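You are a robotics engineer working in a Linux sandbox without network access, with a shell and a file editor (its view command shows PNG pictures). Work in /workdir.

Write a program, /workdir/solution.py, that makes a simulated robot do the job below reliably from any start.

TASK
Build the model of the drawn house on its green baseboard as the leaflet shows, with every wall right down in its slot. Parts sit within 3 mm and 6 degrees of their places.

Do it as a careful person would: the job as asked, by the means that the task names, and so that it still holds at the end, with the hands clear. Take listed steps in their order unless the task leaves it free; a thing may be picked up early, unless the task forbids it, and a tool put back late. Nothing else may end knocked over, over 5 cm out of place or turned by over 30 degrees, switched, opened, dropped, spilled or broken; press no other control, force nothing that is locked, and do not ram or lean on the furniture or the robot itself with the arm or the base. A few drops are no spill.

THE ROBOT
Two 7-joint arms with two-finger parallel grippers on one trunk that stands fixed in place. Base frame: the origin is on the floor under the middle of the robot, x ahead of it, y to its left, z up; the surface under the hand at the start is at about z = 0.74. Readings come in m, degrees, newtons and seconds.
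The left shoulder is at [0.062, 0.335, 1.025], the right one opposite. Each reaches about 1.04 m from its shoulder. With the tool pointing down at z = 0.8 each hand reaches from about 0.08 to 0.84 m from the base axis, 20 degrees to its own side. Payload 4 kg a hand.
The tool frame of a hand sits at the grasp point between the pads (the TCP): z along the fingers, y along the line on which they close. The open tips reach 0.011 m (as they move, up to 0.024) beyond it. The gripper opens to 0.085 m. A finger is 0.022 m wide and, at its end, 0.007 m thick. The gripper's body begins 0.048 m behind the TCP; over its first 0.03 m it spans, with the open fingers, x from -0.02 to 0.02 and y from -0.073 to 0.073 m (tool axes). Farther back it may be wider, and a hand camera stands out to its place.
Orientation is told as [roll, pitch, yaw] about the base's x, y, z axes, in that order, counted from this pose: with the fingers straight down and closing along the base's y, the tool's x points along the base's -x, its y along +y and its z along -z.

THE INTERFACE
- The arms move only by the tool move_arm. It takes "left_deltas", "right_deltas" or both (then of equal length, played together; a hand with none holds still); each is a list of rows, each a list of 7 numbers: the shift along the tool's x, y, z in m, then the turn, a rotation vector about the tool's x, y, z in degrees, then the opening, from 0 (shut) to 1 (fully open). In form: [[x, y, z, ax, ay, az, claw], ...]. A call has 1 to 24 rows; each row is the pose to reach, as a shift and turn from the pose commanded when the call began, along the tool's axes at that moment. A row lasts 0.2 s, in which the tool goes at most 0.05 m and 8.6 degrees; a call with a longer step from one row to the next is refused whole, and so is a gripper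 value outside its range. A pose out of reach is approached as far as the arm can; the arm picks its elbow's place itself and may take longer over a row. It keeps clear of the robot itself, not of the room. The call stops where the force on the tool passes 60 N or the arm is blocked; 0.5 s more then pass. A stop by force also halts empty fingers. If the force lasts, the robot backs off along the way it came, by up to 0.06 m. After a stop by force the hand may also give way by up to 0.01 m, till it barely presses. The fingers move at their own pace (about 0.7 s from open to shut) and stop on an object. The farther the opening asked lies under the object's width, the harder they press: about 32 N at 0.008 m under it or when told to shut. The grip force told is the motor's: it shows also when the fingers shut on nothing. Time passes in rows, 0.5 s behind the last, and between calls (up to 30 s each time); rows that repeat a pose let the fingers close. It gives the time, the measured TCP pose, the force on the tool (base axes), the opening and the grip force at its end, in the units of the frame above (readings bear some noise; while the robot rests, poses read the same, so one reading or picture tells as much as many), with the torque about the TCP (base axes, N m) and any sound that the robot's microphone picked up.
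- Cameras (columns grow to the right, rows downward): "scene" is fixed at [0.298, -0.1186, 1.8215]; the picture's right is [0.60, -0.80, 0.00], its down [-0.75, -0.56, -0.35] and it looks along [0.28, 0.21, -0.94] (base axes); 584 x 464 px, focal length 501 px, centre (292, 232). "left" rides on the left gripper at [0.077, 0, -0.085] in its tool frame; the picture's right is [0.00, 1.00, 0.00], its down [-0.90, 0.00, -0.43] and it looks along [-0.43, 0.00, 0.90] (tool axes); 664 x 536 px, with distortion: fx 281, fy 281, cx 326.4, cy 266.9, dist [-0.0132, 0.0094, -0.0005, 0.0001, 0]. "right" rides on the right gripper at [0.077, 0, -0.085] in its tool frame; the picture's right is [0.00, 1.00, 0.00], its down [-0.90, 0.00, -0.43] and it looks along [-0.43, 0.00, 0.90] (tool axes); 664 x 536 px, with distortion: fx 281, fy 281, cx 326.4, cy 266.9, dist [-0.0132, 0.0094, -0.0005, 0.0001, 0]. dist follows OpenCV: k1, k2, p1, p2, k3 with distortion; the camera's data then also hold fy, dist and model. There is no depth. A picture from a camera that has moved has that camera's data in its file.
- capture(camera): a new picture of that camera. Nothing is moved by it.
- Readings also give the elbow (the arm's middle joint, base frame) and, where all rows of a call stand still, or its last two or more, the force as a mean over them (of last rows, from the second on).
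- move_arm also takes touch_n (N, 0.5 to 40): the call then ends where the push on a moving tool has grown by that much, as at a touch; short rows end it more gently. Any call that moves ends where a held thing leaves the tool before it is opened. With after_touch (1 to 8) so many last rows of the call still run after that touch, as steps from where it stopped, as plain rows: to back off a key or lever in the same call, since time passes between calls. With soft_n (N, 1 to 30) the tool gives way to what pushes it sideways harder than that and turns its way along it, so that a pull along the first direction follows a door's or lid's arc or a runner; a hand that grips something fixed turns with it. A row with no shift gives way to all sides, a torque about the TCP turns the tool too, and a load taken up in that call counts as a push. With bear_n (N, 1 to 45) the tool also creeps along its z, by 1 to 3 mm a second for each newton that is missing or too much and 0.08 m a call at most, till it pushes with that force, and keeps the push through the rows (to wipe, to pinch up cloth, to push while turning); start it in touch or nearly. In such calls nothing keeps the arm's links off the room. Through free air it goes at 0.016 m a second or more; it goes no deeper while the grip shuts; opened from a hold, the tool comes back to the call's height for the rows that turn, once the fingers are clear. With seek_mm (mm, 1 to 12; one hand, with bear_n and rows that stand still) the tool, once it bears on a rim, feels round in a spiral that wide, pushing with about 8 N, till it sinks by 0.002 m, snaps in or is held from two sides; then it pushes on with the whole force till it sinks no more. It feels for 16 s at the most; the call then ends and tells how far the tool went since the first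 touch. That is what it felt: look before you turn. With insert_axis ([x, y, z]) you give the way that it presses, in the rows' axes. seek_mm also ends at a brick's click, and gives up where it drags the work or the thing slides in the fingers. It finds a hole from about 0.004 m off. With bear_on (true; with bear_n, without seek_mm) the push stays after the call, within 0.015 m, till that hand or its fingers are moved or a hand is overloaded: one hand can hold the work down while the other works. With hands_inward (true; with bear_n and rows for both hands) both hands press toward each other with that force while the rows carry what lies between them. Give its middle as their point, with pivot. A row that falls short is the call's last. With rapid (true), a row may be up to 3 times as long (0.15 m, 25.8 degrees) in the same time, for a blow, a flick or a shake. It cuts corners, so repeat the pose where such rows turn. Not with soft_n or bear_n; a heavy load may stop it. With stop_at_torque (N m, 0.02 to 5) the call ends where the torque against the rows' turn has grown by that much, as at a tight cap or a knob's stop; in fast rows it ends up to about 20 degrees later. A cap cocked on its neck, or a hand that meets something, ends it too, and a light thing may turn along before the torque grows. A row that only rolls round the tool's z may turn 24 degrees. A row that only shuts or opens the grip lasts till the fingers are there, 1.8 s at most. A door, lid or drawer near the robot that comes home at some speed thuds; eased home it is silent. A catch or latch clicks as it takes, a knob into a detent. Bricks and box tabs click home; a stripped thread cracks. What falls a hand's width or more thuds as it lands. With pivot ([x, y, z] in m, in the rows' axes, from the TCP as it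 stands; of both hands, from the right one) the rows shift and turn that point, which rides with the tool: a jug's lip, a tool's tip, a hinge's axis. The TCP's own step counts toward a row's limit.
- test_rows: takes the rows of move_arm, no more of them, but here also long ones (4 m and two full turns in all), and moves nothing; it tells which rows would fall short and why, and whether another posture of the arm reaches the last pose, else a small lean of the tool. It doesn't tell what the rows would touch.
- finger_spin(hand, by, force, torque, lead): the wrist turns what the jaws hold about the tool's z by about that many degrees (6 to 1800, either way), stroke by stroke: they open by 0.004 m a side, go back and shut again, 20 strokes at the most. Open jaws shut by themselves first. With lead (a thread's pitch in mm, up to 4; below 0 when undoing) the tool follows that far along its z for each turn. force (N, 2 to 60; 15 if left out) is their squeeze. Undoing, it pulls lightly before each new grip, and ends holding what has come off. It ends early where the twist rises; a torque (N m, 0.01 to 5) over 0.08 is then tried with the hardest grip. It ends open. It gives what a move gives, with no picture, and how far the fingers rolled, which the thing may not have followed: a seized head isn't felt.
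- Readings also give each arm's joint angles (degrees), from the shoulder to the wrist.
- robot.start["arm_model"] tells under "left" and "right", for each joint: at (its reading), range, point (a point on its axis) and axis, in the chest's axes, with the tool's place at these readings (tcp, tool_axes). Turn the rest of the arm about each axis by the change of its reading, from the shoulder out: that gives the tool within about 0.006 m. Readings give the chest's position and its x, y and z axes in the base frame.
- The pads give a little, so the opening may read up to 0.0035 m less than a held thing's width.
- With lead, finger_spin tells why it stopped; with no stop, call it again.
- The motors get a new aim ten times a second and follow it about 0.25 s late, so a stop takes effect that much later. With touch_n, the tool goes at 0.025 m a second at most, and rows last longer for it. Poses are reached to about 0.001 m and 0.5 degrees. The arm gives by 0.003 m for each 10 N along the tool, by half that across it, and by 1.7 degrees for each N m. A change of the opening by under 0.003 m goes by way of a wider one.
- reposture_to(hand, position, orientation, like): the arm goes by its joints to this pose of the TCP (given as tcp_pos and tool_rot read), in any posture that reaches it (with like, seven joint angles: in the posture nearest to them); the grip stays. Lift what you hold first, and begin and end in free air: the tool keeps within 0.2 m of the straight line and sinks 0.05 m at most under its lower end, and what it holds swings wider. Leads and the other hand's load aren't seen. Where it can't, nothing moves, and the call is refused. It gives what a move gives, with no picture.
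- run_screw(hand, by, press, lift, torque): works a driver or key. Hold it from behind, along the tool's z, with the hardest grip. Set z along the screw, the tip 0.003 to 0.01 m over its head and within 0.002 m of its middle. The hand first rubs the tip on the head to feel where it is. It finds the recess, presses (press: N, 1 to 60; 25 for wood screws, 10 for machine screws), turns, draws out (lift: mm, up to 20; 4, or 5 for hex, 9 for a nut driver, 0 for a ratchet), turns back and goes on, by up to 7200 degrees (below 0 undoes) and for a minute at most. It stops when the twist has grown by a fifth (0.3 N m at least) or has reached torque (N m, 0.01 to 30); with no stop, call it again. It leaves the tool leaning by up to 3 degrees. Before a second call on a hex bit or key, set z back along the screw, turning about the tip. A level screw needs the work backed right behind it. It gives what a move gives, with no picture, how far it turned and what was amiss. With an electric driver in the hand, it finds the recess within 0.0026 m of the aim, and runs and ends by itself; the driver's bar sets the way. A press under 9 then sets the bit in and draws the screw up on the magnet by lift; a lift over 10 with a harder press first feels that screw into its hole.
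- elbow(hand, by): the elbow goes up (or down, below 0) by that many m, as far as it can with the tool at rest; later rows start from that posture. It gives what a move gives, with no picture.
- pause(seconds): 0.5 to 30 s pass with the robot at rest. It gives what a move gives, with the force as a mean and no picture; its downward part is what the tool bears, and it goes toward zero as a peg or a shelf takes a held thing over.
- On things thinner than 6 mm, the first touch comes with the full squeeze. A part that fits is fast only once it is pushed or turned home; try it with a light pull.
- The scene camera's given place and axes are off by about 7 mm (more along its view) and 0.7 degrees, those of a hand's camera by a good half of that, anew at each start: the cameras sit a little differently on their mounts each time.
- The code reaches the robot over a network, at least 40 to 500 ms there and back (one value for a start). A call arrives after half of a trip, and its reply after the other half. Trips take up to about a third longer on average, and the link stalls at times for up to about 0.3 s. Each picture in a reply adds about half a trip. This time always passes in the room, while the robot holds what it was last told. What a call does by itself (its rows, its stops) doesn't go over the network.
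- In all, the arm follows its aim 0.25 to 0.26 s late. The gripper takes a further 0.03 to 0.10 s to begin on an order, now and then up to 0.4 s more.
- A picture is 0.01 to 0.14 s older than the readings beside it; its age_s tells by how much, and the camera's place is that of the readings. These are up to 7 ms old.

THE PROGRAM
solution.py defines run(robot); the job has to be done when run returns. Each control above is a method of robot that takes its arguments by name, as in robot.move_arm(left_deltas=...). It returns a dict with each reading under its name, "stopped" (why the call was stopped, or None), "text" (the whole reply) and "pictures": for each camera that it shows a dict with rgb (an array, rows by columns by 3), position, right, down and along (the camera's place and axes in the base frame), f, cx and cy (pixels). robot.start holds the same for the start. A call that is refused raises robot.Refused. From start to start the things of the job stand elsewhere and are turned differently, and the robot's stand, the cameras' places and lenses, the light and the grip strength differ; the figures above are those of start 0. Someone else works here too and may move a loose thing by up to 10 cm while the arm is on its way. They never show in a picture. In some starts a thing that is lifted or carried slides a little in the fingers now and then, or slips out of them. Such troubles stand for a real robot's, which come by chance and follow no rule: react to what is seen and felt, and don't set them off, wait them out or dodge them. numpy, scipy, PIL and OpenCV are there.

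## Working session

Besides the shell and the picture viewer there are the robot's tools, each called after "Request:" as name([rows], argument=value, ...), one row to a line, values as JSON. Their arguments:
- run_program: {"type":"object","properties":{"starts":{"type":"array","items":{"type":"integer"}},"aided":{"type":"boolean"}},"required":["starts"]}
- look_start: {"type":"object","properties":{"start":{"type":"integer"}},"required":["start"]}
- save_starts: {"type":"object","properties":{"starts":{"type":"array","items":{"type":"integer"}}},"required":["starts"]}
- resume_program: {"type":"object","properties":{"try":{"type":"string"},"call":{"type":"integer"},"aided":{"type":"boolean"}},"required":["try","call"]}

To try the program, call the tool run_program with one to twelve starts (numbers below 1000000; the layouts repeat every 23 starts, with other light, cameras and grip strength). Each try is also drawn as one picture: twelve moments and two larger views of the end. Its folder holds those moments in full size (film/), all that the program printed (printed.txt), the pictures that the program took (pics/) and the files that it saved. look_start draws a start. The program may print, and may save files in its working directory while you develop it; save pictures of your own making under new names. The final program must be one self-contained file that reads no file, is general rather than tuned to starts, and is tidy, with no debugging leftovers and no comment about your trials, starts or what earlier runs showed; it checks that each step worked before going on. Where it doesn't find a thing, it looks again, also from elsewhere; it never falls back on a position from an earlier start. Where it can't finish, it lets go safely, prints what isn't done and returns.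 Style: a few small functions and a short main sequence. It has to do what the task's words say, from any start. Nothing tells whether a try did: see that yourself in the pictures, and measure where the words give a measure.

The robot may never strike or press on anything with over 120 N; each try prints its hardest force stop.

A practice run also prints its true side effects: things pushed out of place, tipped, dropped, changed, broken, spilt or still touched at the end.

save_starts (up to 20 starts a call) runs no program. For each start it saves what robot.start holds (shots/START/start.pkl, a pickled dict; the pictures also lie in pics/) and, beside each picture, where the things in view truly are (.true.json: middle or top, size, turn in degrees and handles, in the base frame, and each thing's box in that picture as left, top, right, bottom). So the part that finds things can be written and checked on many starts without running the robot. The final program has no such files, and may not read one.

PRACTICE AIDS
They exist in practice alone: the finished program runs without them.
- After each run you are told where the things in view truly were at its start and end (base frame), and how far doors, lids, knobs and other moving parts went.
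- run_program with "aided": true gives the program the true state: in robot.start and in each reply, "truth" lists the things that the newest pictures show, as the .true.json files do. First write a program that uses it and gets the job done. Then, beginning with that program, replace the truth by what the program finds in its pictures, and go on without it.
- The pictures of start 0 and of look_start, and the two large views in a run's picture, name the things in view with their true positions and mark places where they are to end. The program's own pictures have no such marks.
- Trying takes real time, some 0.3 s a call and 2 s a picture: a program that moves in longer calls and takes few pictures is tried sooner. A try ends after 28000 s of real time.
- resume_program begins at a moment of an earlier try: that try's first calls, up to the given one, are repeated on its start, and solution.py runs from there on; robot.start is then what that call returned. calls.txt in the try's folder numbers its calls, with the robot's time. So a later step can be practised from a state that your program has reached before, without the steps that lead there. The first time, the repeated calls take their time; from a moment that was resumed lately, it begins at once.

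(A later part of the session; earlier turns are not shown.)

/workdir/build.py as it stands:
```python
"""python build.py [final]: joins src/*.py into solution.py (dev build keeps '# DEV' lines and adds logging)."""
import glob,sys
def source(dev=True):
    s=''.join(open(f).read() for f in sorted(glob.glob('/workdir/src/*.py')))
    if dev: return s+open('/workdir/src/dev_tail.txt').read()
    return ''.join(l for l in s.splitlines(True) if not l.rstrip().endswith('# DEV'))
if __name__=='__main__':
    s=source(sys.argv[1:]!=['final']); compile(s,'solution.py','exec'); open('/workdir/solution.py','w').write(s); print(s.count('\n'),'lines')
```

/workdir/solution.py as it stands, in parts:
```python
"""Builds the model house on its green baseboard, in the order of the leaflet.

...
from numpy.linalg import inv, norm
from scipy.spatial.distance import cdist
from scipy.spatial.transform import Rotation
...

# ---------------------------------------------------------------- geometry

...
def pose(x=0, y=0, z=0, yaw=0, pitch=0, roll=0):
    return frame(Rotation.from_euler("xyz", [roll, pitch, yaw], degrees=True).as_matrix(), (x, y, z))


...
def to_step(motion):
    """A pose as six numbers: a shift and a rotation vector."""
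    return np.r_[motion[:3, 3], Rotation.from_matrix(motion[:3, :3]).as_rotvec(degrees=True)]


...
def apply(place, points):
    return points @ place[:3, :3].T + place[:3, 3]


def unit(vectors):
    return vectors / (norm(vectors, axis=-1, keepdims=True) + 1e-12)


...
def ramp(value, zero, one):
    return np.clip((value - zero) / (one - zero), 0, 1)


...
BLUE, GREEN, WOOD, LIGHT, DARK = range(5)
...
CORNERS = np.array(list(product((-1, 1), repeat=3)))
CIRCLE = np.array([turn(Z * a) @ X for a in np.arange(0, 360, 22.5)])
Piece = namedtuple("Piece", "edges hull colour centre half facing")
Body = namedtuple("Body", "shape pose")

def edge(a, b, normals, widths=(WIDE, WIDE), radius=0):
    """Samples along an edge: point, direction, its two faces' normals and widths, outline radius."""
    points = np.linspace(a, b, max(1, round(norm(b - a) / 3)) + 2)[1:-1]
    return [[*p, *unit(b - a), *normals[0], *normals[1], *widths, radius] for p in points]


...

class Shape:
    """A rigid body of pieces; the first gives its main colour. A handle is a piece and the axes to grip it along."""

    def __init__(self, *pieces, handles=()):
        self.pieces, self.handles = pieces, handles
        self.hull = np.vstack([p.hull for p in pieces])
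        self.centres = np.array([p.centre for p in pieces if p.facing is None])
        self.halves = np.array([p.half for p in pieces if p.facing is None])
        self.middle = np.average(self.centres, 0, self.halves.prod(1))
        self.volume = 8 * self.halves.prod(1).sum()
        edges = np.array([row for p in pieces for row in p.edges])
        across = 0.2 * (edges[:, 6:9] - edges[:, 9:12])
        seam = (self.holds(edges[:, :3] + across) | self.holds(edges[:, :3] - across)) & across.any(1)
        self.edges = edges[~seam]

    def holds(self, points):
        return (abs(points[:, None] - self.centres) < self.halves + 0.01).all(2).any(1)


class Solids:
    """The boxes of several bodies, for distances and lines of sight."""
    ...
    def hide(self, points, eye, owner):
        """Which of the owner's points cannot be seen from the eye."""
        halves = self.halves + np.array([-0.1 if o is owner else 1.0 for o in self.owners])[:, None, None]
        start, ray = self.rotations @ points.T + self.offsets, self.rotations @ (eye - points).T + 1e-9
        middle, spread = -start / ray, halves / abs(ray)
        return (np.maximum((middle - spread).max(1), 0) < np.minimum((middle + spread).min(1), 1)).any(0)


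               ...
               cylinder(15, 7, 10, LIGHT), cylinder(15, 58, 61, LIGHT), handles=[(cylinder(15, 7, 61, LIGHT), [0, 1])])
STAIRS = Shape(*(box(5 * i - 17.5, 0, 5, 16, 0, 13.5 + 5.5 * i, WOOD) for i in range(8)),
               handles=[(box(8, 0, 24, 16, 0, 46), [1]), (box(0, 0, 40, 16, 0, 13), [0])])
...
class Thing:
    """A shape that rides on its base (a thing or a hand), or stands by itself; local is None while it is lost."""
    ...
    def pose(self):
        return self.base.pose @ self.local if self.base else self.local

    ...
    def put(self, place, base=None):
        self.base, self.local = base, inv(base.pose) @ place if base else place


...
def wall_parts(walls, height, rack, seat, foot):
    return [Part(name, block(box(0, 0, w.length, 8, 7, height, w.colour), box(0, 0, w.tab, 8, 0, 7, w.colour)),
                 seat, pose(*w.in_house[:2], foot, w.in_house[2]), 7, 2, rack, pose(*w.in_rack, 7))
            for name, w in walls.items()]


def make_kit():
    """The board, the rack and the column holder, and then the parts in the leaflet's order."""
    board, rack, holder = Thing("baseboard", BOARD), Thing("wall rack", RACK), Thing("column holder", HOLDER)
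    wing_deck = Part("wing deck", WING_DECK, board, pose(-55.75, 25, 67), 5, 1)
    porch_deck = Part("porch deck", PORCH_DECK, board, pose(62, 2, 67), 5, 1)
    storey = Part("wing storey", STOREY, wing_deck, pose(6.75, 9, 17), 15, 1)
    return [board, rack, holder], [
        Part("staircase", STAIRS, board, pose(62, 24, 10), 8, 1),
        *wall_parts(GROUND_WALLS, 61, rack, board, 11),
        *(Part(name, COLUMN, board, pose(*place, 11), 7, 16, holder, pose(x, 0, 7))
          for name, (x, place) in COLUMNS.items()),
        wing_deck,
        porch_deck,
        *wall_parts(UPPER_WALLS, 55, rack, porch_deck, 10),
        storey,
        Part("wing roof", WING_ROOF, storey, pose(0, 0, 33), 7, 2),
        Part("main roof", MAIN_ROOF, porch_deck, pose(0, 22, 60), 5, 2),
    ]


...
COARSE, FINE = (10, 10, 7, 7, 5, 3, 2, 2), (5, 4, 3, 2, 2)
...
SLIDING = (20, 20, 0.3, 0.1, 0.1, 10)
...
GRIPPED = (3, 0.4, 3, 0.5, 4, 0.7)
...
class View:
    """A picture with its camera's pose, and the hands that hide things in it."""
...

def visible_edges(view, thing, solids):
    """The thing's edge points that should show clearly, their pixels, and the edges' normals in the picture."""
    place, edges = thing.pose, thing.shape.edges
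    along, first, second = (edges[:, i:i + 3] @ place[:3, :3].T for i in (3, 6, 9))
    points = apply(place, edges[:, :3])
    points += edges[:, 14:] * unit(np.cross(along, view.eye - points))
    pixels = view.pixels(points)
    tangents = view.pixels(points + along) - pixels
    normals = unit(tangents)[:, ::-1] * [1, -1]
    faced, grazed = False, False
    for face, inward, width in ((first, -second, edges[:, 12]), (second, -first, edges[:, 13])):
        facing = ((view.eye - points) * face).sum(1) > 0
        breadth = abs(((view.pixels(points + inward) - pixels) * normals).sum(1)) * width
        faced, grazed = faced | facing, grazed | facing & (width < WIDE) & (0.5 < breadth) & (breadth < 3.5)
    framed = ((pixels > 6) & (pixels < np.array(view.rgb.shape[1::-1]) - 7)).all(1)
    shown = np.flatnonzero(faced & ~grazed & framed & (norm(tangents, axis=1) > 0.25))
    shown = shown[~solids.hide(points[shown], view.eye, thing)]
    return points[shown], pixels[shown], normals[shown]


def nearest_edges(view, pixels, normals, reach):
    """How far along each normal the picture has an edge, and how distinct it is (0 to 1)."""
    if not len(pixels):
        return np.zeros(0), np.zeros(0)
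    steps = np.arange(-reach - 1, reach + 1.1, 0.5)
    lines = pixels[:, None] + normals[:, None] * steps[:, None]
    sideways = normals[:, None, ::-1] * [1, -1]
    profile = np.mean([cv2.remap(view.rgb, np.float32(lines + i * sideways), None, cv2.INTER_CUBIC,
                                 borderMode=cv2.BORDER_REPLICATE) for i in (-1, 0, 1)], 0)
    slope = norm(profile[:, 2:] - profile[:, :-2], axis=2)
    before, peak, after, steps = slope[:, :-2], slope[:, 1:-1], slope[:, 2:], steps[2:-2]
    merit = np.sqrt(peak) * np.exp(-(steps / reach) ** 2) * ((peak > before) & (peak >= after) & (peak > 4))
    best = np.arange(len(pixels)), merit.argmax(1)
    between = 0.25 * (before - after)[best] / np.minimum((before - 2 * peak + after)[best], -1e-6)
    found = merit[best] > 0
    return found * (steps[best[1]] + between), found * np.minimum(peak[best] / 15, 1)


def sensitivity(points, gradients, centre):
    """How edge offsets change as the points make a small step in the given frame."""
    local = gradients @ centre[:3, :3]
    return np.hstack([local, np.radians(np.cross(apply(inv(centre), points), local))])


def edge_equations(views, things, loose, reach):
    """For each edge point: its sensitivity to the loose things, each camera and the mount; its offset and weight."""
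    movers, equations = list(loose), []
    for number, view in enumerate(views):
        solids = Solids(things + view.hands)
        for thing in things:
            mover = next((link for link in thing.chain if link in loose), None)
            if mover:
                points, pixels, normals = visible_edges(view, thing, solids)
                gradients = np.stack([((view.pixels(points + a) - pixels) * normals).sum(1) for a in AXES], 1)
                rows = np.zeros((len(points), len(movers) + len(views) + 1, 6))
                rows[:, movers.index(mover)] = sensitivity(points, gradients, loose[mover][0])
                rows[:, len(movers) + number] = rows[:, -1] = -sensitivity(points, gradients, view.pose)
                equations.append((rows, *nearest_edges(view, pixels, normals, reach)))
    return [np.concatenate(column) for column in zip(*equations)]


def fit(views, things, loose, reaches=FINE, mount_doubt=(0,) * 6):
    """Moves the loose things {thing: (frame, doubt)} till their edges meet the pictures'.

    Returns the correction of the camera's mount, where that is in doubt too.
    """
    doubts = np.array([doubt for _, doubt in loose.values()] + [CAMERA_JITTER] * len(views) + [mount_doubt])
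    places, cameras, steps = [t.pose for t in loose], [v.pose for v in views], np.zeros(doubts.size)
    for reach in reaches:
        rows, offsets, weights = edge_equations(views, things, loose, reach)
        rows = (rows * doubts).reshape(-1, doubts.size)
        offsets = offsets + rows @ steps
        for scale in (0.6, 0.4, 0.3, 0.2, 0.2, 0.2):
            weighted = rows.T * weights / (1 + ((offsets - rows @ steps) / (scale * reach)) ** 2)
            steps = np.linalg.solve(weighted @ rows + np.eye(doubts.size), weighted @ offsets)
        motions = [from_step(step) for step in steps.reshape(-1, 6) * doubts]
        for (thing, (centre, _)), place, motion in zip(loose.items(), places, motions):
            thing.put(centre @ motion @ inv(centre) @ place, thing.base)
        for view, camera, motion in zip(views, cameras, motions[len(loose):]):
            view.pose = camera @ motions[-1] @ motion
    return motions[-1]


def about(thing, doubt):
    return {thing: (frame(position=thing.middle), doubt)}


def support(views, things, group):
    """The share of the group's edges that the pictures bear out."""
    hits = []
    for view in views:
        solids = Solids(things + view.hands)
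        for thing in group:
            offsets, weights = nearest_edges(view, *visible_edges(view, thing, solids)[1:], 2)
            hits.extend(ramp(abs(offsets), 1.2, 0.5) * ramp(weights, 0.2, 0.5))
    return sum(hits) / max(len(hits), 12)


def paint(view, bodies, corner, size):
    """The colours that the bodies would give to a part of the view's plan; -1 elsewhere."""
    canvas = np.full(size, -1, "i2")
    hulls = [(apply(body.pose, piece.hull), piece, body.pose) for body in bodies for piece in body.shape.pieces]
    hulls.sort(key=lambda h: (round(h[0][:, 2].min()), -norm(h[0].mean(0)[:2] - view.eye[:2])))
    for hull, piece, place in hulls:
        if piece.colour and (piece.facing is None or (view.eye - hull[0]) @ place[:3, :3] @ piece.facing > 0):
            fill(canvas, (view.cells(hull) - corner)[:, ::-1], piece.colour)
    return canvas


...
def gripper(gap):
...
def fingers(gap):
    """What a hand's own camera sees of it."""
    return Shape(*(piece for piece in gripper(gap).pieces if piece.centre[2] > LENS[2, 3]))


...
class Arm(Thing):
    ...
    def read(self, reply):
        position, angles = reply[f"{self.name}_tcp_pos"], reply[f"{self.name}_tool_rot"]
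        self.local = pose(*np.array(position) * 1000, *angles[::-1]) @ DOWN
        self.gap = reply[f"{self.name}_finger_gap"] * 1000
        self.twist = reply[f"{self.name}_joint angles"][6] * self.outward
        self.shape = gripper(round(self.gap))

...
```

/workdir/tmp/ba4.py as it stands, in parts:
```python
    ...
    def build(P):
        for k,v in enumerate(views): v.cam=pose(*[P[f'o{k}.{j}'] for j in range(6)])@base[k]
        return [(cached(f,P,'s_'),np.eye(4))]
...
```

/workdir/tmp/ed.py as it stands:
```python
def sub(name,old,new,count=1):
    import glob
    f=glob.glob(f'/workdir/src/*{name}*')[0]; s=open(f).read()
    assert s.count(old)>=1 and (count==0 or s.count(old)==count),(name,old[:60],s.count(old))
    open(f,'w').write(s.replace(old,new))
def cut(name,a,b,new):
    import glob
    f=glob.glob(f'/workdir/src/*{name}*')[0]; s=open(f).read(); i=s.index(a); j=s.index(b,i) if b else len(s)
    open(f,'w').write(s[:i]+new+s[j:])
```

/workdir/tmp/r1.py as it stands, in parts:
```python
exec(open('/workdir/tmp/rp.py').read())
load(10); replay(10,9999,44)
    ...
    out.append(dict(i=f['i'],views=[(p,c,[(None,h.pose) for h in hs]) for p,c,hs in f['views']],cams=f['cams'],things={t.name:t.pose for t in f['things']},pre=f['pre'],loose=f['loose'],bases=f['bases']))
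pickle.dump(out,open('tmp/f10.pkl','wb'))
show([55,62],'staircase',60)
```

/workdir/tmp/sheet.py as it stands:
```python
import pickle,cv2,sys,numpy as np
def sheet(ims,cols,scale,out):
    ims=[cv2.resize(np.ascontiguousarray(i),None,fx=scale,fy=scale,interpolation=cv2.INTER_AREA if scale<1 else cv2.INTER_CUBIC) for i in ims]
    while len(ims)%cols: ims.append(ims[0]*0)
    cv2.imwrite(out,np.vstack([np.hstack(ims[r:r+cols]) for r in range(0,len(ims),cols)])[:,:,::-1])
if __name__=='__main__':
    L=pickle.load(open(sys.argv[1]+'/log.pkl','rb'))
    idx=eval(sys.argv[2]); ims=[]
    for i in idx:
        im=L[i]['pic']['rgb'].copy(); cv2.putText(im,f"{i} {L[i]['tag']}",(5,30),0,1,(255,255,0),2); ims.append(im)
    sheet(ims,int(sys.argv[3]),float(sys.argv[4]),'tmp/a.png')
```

View /workdir/tmp/a.png

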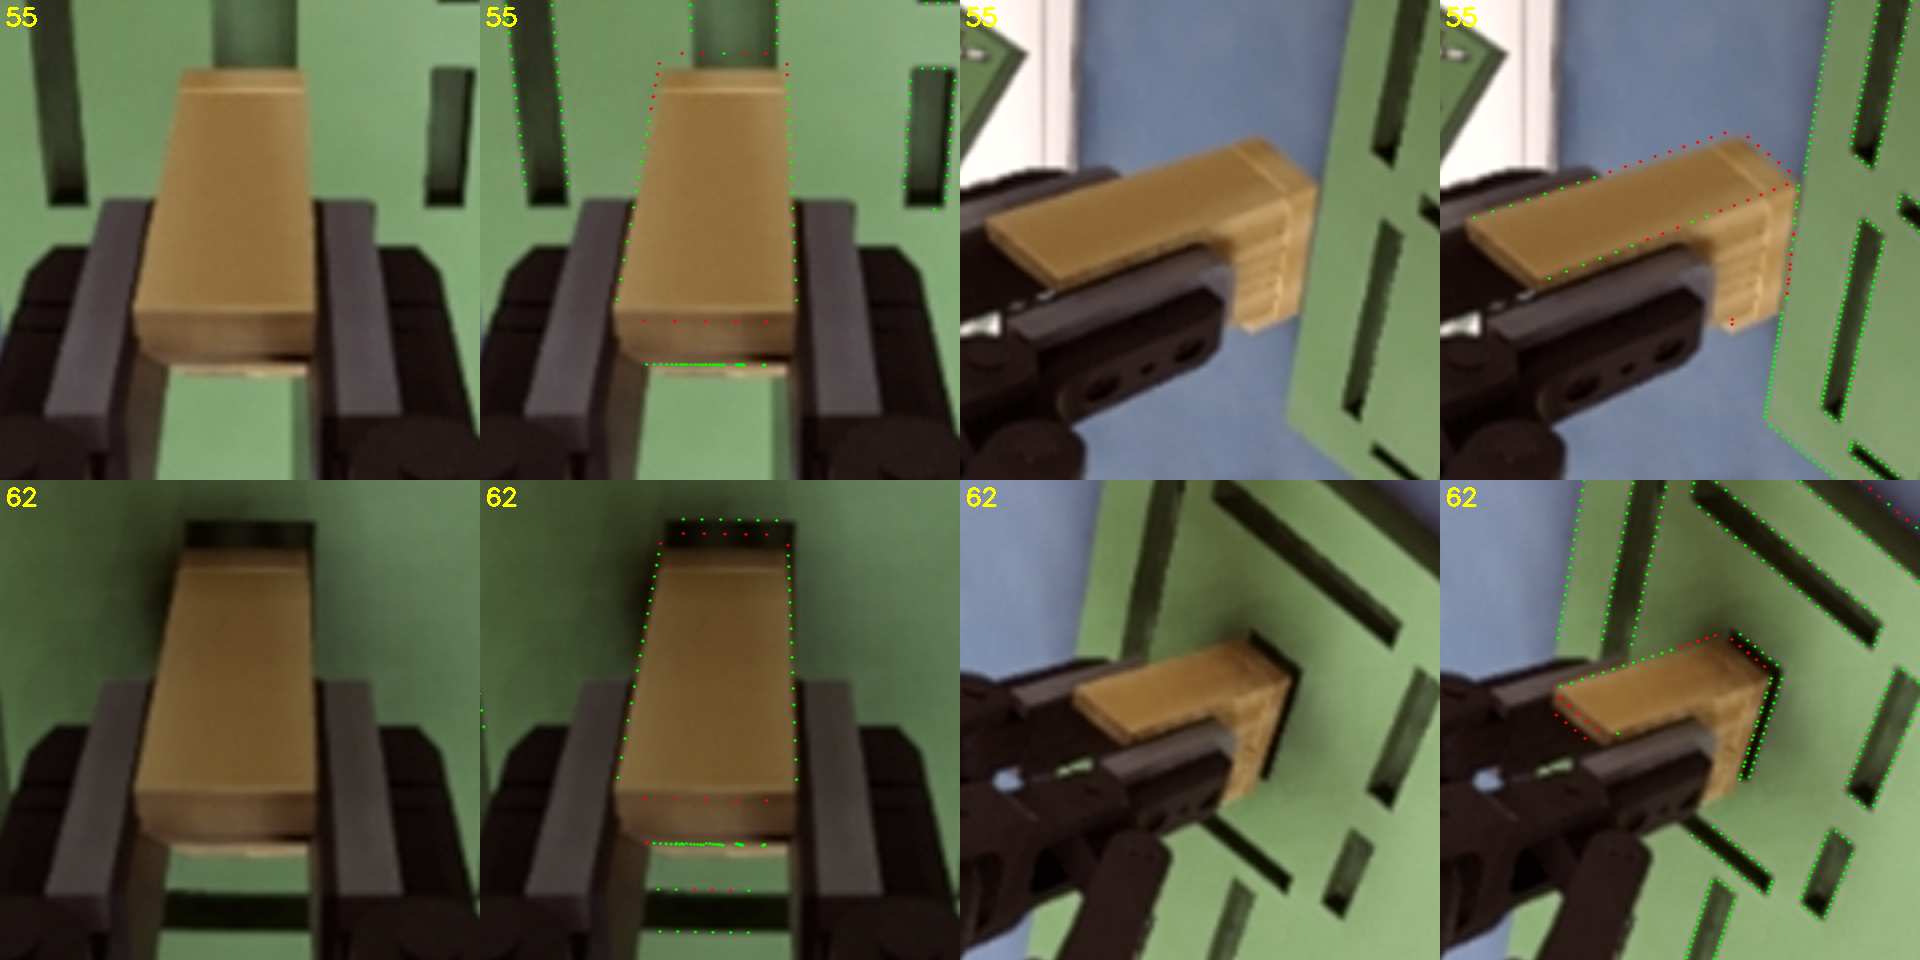

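```bash
cd /workdir && cp -r src tmp/src_v1 && cat > tmp/e1.py <<'E'
import sys; sys.path.insert(0,'/workdir/tmp')
from ed import *
sub('geometry','from scipy.spatial.distance import cdist','from scipy.spatial import cKDTree\nfrom scipy.spatial.distance import cdist')
cut('geometry','def edge(','class Shape:','''def edge(a, b, normals, radius=0):
    """Samples along an edge: point, direction, its two faces' normals, and the radius of a round outline."""
    points = np.linspace(a, b, max(1, round(norm(b - a) / 3)) + 2)[1:-1]
    return [[*p, *unit(b - a), *normals[0], *normals[1], radius] for p in points]


def box(x, y, length, width, bottom, top, colour=DARK, bevel=0):
    centre, half = np.array([x, y, (bottom + top) / 2]), np.array([length, width, top - bottom]) / 2
    square = half - Z * bevel / 2
    edges = []
    for i, a, b in product(range(3), (-1, 1), (-1, 1)):
        first, second = a * AXES[i - 1], b * AXES[i - 2]
        middle, along = centre + Z * bevel / 2 + square * (first + second), square * AXES[i]
        edges += edge(middle - along, middle + along, (first, second))
    return Piece(edges, centre + half * CORNERS, colour, centre, half, None)


def cylinder(diameter, bottom, top, colour, rim=True):
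    radius = diameter / 2
    edges = [row for r in (-radius, radius) for row in edge(Z * bottom, Z * top, (Z, -Z), r)]
    if rim:
        edges += [[*(n * radius + Z * top), *np.cross(Z, n), *Z, *n, 0] for n in CIRCLE]
    hull = np.vstack([CIRCLE * radius + Z * z for z in (bottom, top)])
    half = np.array([0.7 * radius, 0.7 * radius, (top - bottom) / 2])
    return Piece(edges, hull, colour, hull.mean(0), half, None)


def mark(centre, length, width, colour=None, facing=Z):
    """A flat rectangle on a face: a label, a window or the mouth of a slot."""
    hull = centre + np.array([(-1, -1), (1, -1), (1, 1), (-1, 1)]) @ [X * length, np.cross(facing, X) * width] / 2
    edges = [row for i in range(4) for row in edge(hull[i - 1], hull[i], (facing, facing))]
    return Piece(edges, hull, colour, None, None, facing)


def hole(centre, diameter):
    hull = centre + CIRCLE * diameter / 2
    return Piece([[*p, *np.cross(Z, n), *Z, *Z, 0] for p, n in zip(hull, CIRCLE)], hull, None, None, None, Z)


''')
cut('vision','def visible_edges(','def nearest_edges(','''def visible_edges(view, thing, solids):
    """The thing's edge points in sight, their directions and pixels, and the edges' normals in the picture."""
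    place, edges = thing.pose, thing.shape.edges
    along, first, second = (edges[:, i:i + 3] @ place[:3, :3].T for i in (3, 6, 9))
    points = apply(place, edges[:, :3])
    points += edges[:, 12:] * unit(np.cross(along, view.eye - points))
    pixels = view.pixels(points)
    tangents = view.pixels(points + along) - pixels
    faced = np.maximum(*(((view.eye - points) * face).sum(1) for face in (first, second))) > 0
    framed = ((pixels > 6) & (pixels < np.array(view.rgb.shape[1::-1]) - 7)).all(1)
    shown = np.flatnonzero(faced & framed & (norm(tangents, axis=1) > 0.25))
    shown = shown[~solids.hide(points[shown], view.eye, thing)]
    return points[shown], along[shown], pixels[shown], unit(tangents[shown])[:, ::-1] * [1, -1]


def clear_edges(view, things, group):
    """The group's visible edge points that no other edge runs close to: owners, points, pixels and normals."""
    solids = Solids(things + view.hands)
    found = [visible_edges(view, thing, solids) for thing in group]
    owners = np.repeat(range(len(group)), [len(edges[0]) for edges in found])
    points, along, pixels, normals = (np.vstack(column) for column in zip(*found))
    i, j = cKDTree(pixels).query_pairs(6, output_type="ndarray").T
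    close = ((abs((normals[i] * normals[j]).sum(1)) > 0.9) & (abs(((pixels[i] - pixels[j]) * normals[i]).sum(1)) < 3.2)
             & (norm(np.cross(points[i] - points[j], along[i]), axis=1) > 1.3))
    return [np.delete(column, np.r_[i[close], j[close]], 0) for column in (owners, points, pixels, normals)]


''')
sub('vision','np.minimum(peak[best] / 15, 1)','np.minimum(peak[best] / 25, 1)')
cut('vision','def edge_equations(','def fit(','''def edge_equations(views, things, loose, reach):
    """For each edge point: its sensitivity to the loose things, each camera and the mount; its offset and weight."""
    group, equations = [thing for thing in things if any(link in loose for link in thing.chain)], []
    for number, view in enumerate(views):
        owners, points, pixels, normals = clear_edges(view, things, group)
        gradients = np.stack([((view.pixels(points + a) - pixels) * normals).sum(1) for a in AXES], 1)
        rows = np.zeros((len(points), len(loose) + len(views) + 1, 6))
        for column, (mover, (centre, _)) in enumerate(loose.items()):
            riding = np.array([mover in thing.chain for thing in group])[owners]
            rows[riding, column] = sensitivity(points[riding], gradients[riding], centre)
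        rows[:, len(loose) + number] = rows[:, -1] = -sensitivity(points, gradients, view.pose)
        equations.append((rows, *nearest_edges(view, pixels, normals, reach)))
    return [np.concatenate(column) for column in zip(*equations)]


''')
cut('vision','def support(','def paint(','''def support(views, things, group):
    """The share of the group's edges that the pictures bear out."""
    offsets, weights = np.hstack([nearest_edges(view, *clear_edges(view, things, group)[2:], 2) for view in views])
    return ramp(abs(offsets), 1.2, 0.5) @ ramp(weights, 0.12, 0.3) / max(len(offsets), 12)


''')
sub('kit','STAIRS = Shape(*(box(5 * i - 17.5, 0, 5, 16, 0, 13.5 + 5.5 * i, WOOD) for i in range(8)),','STAIRS = Shape(*(box(5 * i - 17.5, 0, 5, 16, 0, 13.5 + 5.5 * i, WOOD, 1.5) for i in range(8)),')
sub('kit','pose(62, 24, 10), 8, 1)','pose(62, 24, 11), 7, 1)')
sub('kit','box(0, 0, w.tab, 8, 0, 7, w.colour)','box(0, 0, w.tab, 8, 0, 7, w.colour, 1.5)')
E
python tmp/e1.py
cat > tmp/rp.py <<'E'
"""Offline tools. exec this; load() the source; snaps(run) gives the logged fit snapshots as live objects."""
import sys,os; sys.path[:0]=['/workdir','/workdir/tmp']
import build,glob,copy,pickle
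from sheet import sheet
def rundir(n): return glob.glob(f'/workdir/runs/{int(n):03d}_*')[0]
def load(n=None):
    exec(open(rundir(n)+'/solution.py').read() if n else build.source(),globals())
def draw(v,things,centre=None,half=80,size=480,dots=True):
    if centre is None: x0=y0=0; sc=1; W,H=664,536
    else: c=v.pixels(centre); x0,y0=c-half; sc=size/2/half; W=H=size
    im=cv2.warpAffine(v.picture['rgb'],np.array([[sc,0,-x0*sc],[0,sc,-y0*sc]],'f8'),(W,H),flags=cv2.INTER_CUBIC)
    if dots:
        px,n=clear_edges(v,things,things)[2:]; o,w=nearest_edges(v,px,n,2)
        for u,a,b in zip(px,o,w): cv2.circle(im,tuple(((u-[x0,y0])*sc*16).astype(int)),14 if sc>1 else 8,(0,255,0) if b>.15 and abs(a)<.8 else (255,0,0),-1,cv2.LINE_AA,4)
    return im
E
cat > tmp/r2.py <<'E'
exec(open('/workdir/tmp/rp.py').read()); load()
F=pickle.load(open('tmp/f10.pkl','rb'))
st,pa=make_kit(); N={t.name:t for t in st+pa}
first=[f for f in F if f['i']==55][0]; nominal=inv(first['views'][0][2][0][1])@first['pre']['staircase']
ims=[]
for f in F:
    if f['i']<55: continue
    things=[Thing(n,N[n].shape,None,p) for n,p in f['things'].items()]; T={t.name:t for t in things}
    for reaches in (FINE,COARSE):
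        views=[View(p,c,[Body(fingers(g),hs[0][1]),Body(gripper(g2),hs[1][1])]) for (p,_,hs),c,(g,g2) in zip(f['views'],f['cams'],((16,85),(85,16)))]
        hand=views[0].hands[0].pose; s=T['staircase']; s.put(hand@nominal); t0=time.time()
        fit(views,things,{**about(T['baseboard'],SLIDING),s:(hand@pose(z=12),GRIPPED)},reaches)
        print(f['i'],to_step(inv(hand@nominal)@s.pose),np.array([support([v],things,[s]) for v in views]),'goal',to_step(inv(T['baseboard'].pose@pose(62,24,11))@s.pose),round(time.time()-t0,2))
    if f['i'] in(55,62,68,76): ims+=[draw(v,things,s.middle,60) for v in views]
sheet(ims,4,1,'tmp/a.png')
E
python tmp/r2.py
```

```text
55 [ 1.75 -0.05  1.39 -0.22  0.28 -0.01] [0.89 0.8 ] goal [ 0.62 -0.05 82.38 -0.43  0.21 -0.35] 0.07
55 [ 1.69 -0.06 -1.17 -0.24 -0.04  0.09] [1.   0.88] goal [ 0.59 -0.06 79.84 -0.48 -0.1  -0.27] 0.12
59 [ 2.61 -0.08  2.9  -0.24 -1.21 -0.09] [0.9  0.69] goal [-1.95  0.87 19.71  0.1   2.28 -0.03] 0.06
59 [ 3.04 -0.06  4.45 -0.23 -2.98 -0.09] [0.88 0.66] goal [-1.43  0.89 21.23  0.1   0.51 -0.03] 0.1
62 [ 2.29 -0.05  2.6  -0.17 -0.64 -0.08] [0.88 0.69] goal [-1.87  0.47 13.61  0.38  1.56  0.44] 0.06
62 [ 2.58 -0.07  4.64 -0.24 -1.67 -0.07] [0.97 0.67] goal [-1.5   0.44 15.65  0.3   0.53  0.45] 0.1
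65 [ 2.64 -0.09  3.05 -0.24 -1.14 -0.07] [0.9  0.75] goal [-0.79 -0.55 14.01 -0.14  1.91  0.39] 0.05
65 [ 3.11 -0.07  3.75 -0.23 -2.58 -0.11] [0.87 0.62] goal [-0.27 -0.53 14.7  -0.13  0.46  0.35] 0.09
68 [ 2.52 -0.09  2.91 -0.24 -0.95 -0.07] [0.88 0.73] goal [-0.96 -0.4  14.02 -0.13  2.08  0.41] 0.05
68 [ 2.93 -0.08  3.81 -0.27 -2.46 -0.12] [0.93 0.68] goal [-0.5  -0.38 14.91 -0.16  0.56  0.36] 0.09
73 [ 1.77  0.01  4.25 -0.08  0.55 -0.01] [0.97 0.67] goal [-1.42  0.25 23.98  0.33  3.46  0.59] 0.06
73 [ 1.79  0.01  4.14 -0.09  0.45 -0.04] [0.97 0.67] goal [-1.4   0.25 23.87  0.32  3.35  0.57] 0.1
76 [ 2.03 -0.03  3.77 -0.11  0.08 -0.03] [0.94 0.62] goal [-2.98 -0.02 14.52  0.28  3.    0.6 ] 0.06
76 [ 2.08 -0.04  3.8  -0.14  0.02 -0.05] [0.94 0.64] goal [-2.92 -0.03 14.53  0.24  2.94  0.57] 0.1
80 [ 2.1  -0.02  3.83 -0.13  0.09 -0.07] [0.97 0.63] goal [-3.06 -0.15 22.56  0.28  3.15  1.06] 0.07
80 [ 2.12 -0.02  3.75 -0.13  0.02 -0.06] [0.97 0.64] goal [-3.04 -0.15 22.47  0.28  3.08  1.07] 0.11
83 [ 1.9  -0.02  3.88 -0.11  0.25 -0.06] [0.97 0.75] goal [-2.78  0.87 15.59  0.65  3.52  1.09] 0.06
83 [ 1.94 -0.02  3.81 -0.11  0.19 -0.06] [0.97 0.75] goal [-2.75  0.88 15.53  0.64  3.45  1.09] 0.12
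86 [ 2.28 -0.04  3.41 -0.14 -0.39 -0.07] [0.97 0.6 ] goal [-2.7  -0.71 14.06 -0.04  3.18  0.56] 0.06
86 [ 2.22 -0.04  3.63 -0.14 -0.2  -0.06] [0.98 0.62] goal [-2.74 -0.72 14.28 -0.06  3.36  0.57] 0.11
89 [ 2.27  0.    2.08 -0.06 -1.24 -0.09] [0.95 0.58] goal [-2.32 -0.83 12.72 -0.26  1.65  1.04] 0.06
89 [ 2.   -0.03  3.76 -0.13  0.06 -0.07] [0.97 0.6 ] goal [-2.49 -0.86 14.4  -0.35  2.95  1.06] 0.11
94 [ 1.83  0.07  1.02  0.08 -0.81 -0.09] [0.88 0.46] goal [-3.41 -0.62 19.9  -0.22  2.56  1.07] 0.07
94 [ 1.81  0.07  1.1   0.08 -0.74 -0.08] [0.88 0.46] goal [-3.42 -0.62 19.97 -0.22  2.62  1.07] 0.11
97 [ 1.81  0.01  2.91 -0.03  0.44 -0.11] [0.96 0.58] goal [-2.6  -1.3  14.19 -0.34  3.75  0.55] 0.06
97 [ 1.88  0.02  2.5  -0.01  0.12 -0.13] [0.95 0.57] goal [-2.56 -1.29 13.79 -0.32  3.43  0.54] 0.11
100 [ 1.43 -0.03  4.66 -0.07  1.84 -0.06] [0.97 0.76] goal [-5.36 -0.51 14.96 -0.2   8.22  1.14] 0.06
100 [ 1.47 -0.03  4.66 -0.08  1.82 -0.06] [0.97 0.74] goal [-5.31 -0.51 14.95 -0.21  8.2   1.14] 0.1
103 [ 1.49 -0.01  4.32 -0.06  1.55 -0.1 ] [0.97 0.67] goal [-7.13 -0.51 15.72 -0.5  10.11  1.1 ] 0.06
103 [ 1.49 -0.01  4.3  -0.06  1.54 -0.1 ] [0.97 0.66] goal [-7.13 -0.52 15.7  -0.51 10.1   1.1 ] 0.1
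```

View /workdir/tmp/a.png

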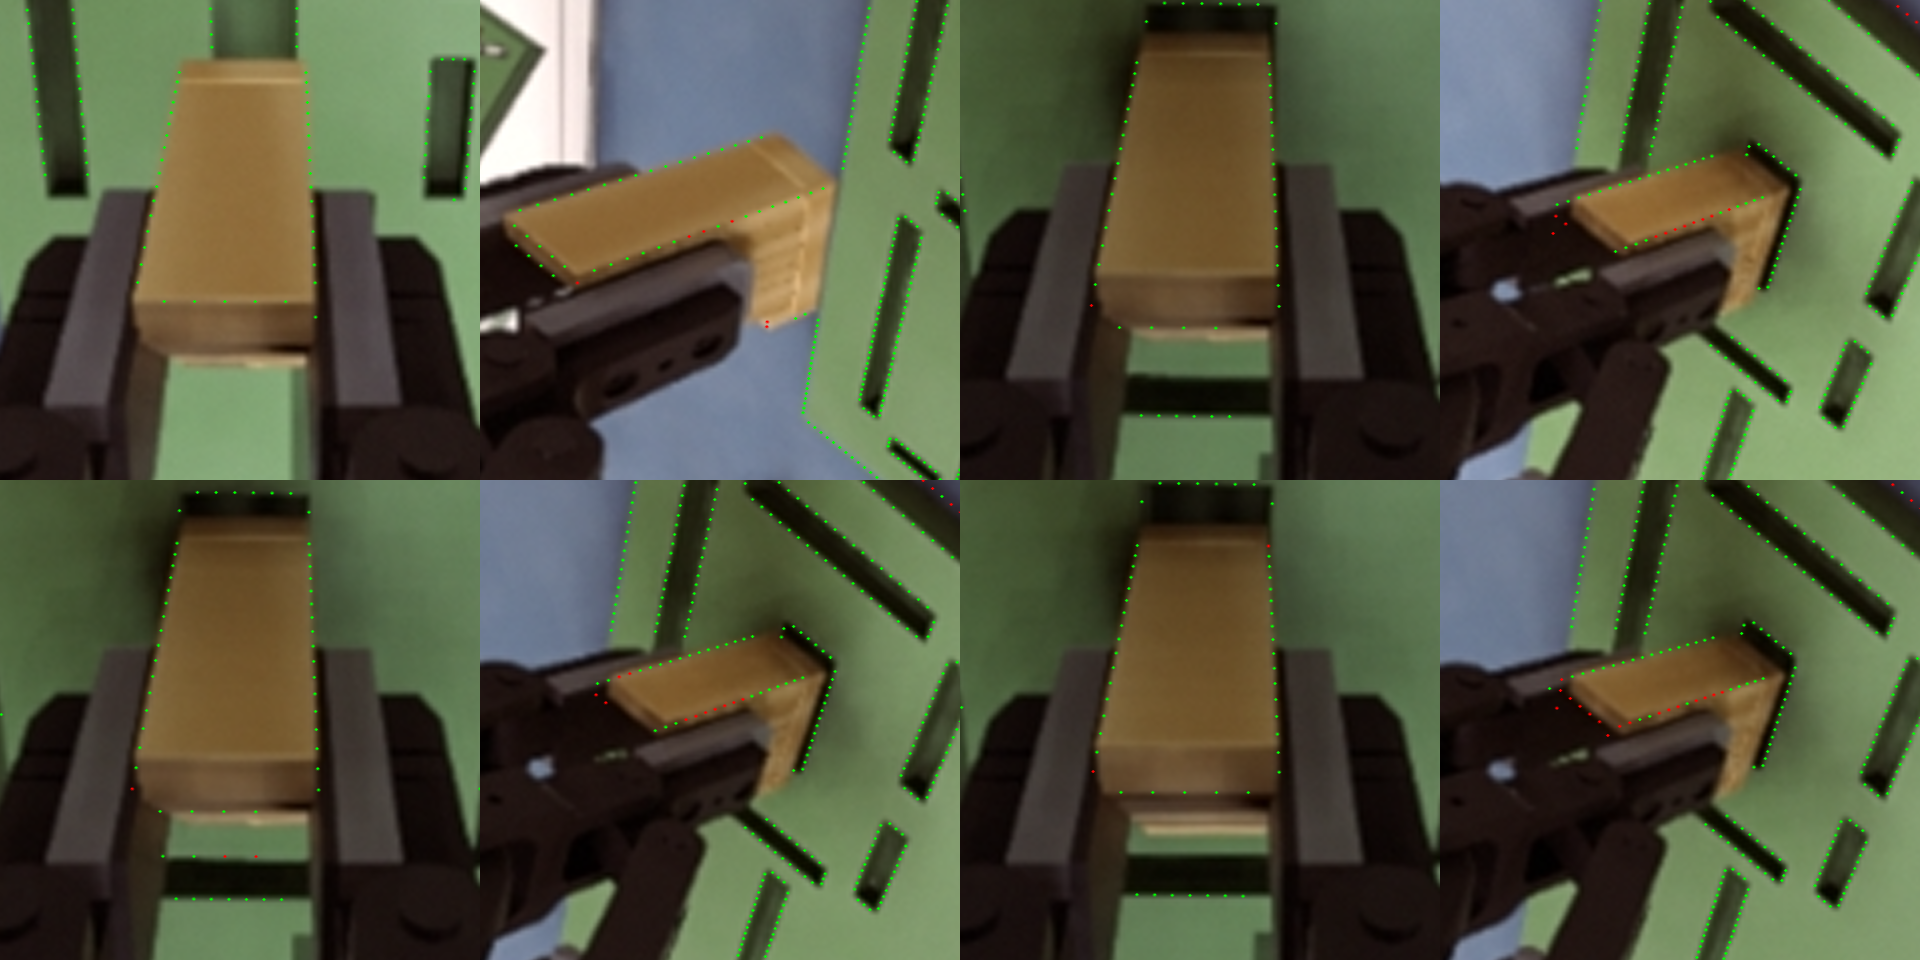

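```bash
cd /workdir && cat > tmp/e1.py <<'E'
import sys; sys.path.insert(0,'/workdir/tmp')
from ed import *
cut('geometry','def box(','def cylinder(','''def box(x, y, length, width, bottom, top, colour=DARK, bevel=0):
    centre, half = np.array([x, y, (bottom + bevel + top) / 2]), np.array([length, width, top - bottom - bevel]) / 2
    edges = []
    for i, a, b in product(range(3), (-1, 1), (-1, 1)):
        first, second = a * AXES[i - 1], b * AXES[i - 2]
        middle, along = centre + half * (first + second), half * AXES[i]
        edges += edge(middle - along, middle + along, (first, second))
    return Piece(edges, centre + half * CORNERS - bevel * Z * (CORNERS < 0), colour, centre, half, None)


''')
E
python tmp/e1.py; python tmp/r2.py
```

```text
55 [ 2.08 -0.04 -1.24 -0.24 -0.41 -0.06] [0.99 0.9 ] goal [ 0.98 -0.05 79.74 -0.47 -0.48 -0.41] 0.07
55 [ 2.09 -0.03 -1.28 -0.23 -0.43 -0.05] [0.99 0.9 ] goal [ 0.99 -0.03 79.74 -0.47 -0.5  -0.39] 0.12
59 [ 2.41 -0.09 -1.   -0.23 -0.58 -0.04] [1.   0.87] goal [-2.38  0.87 15.81  0.11  2.92  0.02] 0.06
59 [ 4.2  -0.05 -0.59 -0.13 -8.13 -0.07] [0.97 0.57] goal [-0.6   0.91 16.11  0.19 -4.64 -0.02] 0.1
62 [ 2.85 -0.07 -1.18 -0.12 -3.05 -0.01] [0.81 0.66] goal [-1.47  0.48  9.8   0.45 -0.84  0.5 ] 0.06
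62 [ 3.38 -0.07 -1.63 -0.1  -6.77  0.08] [0.79 0.62] goal [-0.96  0.46  9.32  0.47 -4.56  0.57] 0.1
65 [ 3.71 -0.12  0.37 -0.29 -4.04 -0.16] [0.81 0.69] goal [ 0.14 -0.57 11.26 -0.18 -0.99  0.3 ] 0.06
65 [ 3.82 -0.05 -0.55 -0.08 -6.35 -0.05] [0.81 0.68] goal [ 0.2  -0.54 10.34  0.03 -3.3   0.41] 0.11
68 [ 3.52 -0.07 -0.3  -0.16 -4.41 -0.15] [0.77 0.75] goal [-0.14 -0.38 10.76 -0.03 -1.38  0.33] 0.06
68 [ 3.8  -0.07 -0.64 -0.11 -6.41 -0.05] [0.8  0.65] goal [ 0.12 -0.41 10.4   0.02 -3.39  0.43] 0.11
73 [ 2.07  0.07 -1.06  0.   -3.24 -0.02] [0.91 0.71] goal [-1.41  0.36 18.63  0.43 -0.34  0.57] 0.07
73 [ 2.06  0.07 -1.06  0.   -3.24 -0.02] [0.91 0.71] goal [-1.41  0.36 18.62  0.43 -0.34  0.57] 0.12
76 [ 2.39  0.02 -0.21  0.01 -2.91 -0.09] [0.79 0.71] goal [-2.84  0.04 10.51  0.41  0.01  0.52] 0.06
76 [ 2.28  0.01 -1.16  0.05 -3.49 -0.06] [0.81 0.78] goal [-2.99  0.03  9.54  0.45 -0.57  0.55] 0.11
80 [ 2.08  0.04 -1.17  0.01 -3.24 -0.01] [0.9  0.71] goal [-3.35 -0.06 17.54  0.46 -0.17  1.11] 0.06
80 [ 2.09  0.05 -1.14  0.01 -3.23 -0.01] [0.9 0.7] goal [-3.34 -0.06 17.56  0.46 -0.16  1.11] 0.11
83 [ 2.26 -0.04 -0.72 -0.08 -3.13  0.04] [0.9  0.74] goal [-2.71  0.91 10.96  0.72  0.14  1.17] 0.06
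83 [ 2.4  -0.09 -0.45 -0.15 -3.04  0.14] [0.87 0.72] goal [-2.55  0.87 11.22  0.64  0.22  1.28] 0.1
86 [ 2.56  0.02  0.25 -0.01 -2.73 -0.11] [0.88 0.74] goal [-2.63 -0.66 10.87  0.1   0.83  0.52] 0.06
86 [ 2.58  0.02  0.3  -0.01 -2.7  -0.1 ] [0.88 0.73] goal [-2.61 -0.66 10.92  0.09  0.86  0.53] 0.11
89 [ 2.42  0.03 -0.1   0.02 -2.81 -0.1 ] [0.86 0.71] goal [-2.29 -0.82 10.53 -0.17  0.08  1.04] 0.06
89 [ 2.41  0.03 -0.09  0.01 -2.81 -0.09] [0.85 0.72] goal [-2.29 -0.82 10.52 -0.18  0.07  1.05] 0.11
94 [ 1.14  0.16 -1.05  0.28 -1.58 -0.1 ] [0.8  0.73] goal [-4.23 -0.57 17.86 -0.02  1.79  1.06] 0.06
94 [ 1.17  0.14 -0.98  0.23 -1.56 -0.08] [0.82 0.73] goal [-4.19 -0.58 17.92 -0.07  1.81  1.07] 0.1
97 [ 1.83  0.08  0.81  0.11 -0.97 -0.15] [0.87 0.62] goal [-2.72 -1.25 12.08 -0.2   2.34  0.52] 0.06
97 [ 1.83  0.08  0.82  0.11 -0.96 -0.14] [0.87 0.62] goal [-2.71 -1.26 12.1  -0.21  2.35  0.52] 0.11
100 [ 1.97 -0.02  1.22 -0.02 -0.89 -0.11] [0.9  0.66] goal [-5.21 -0.52 11.47 -0.11  5.5   1.09] 0.06
100 [ 1.92  0.    1.08  0.01 -0.94 -0.14] [0.88 0.67] goal [-5.29 -0.5  11.33 -0.09  5.44  1.07] 0.1
103 [ 1.72 -0.03  0.66  0.   -1.07 -0.01] [0.86 0.65] goal [-7.46 -0.59 12.06 -0.41  7.49  1.21] 0.06
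103 [ 1.73 -0.02  0.66  0.   -1.08 -0.01] [0.86 0.65] goal [-7.46 -0.59 12.05 -0.41  7.48  1.21] 0.11
```

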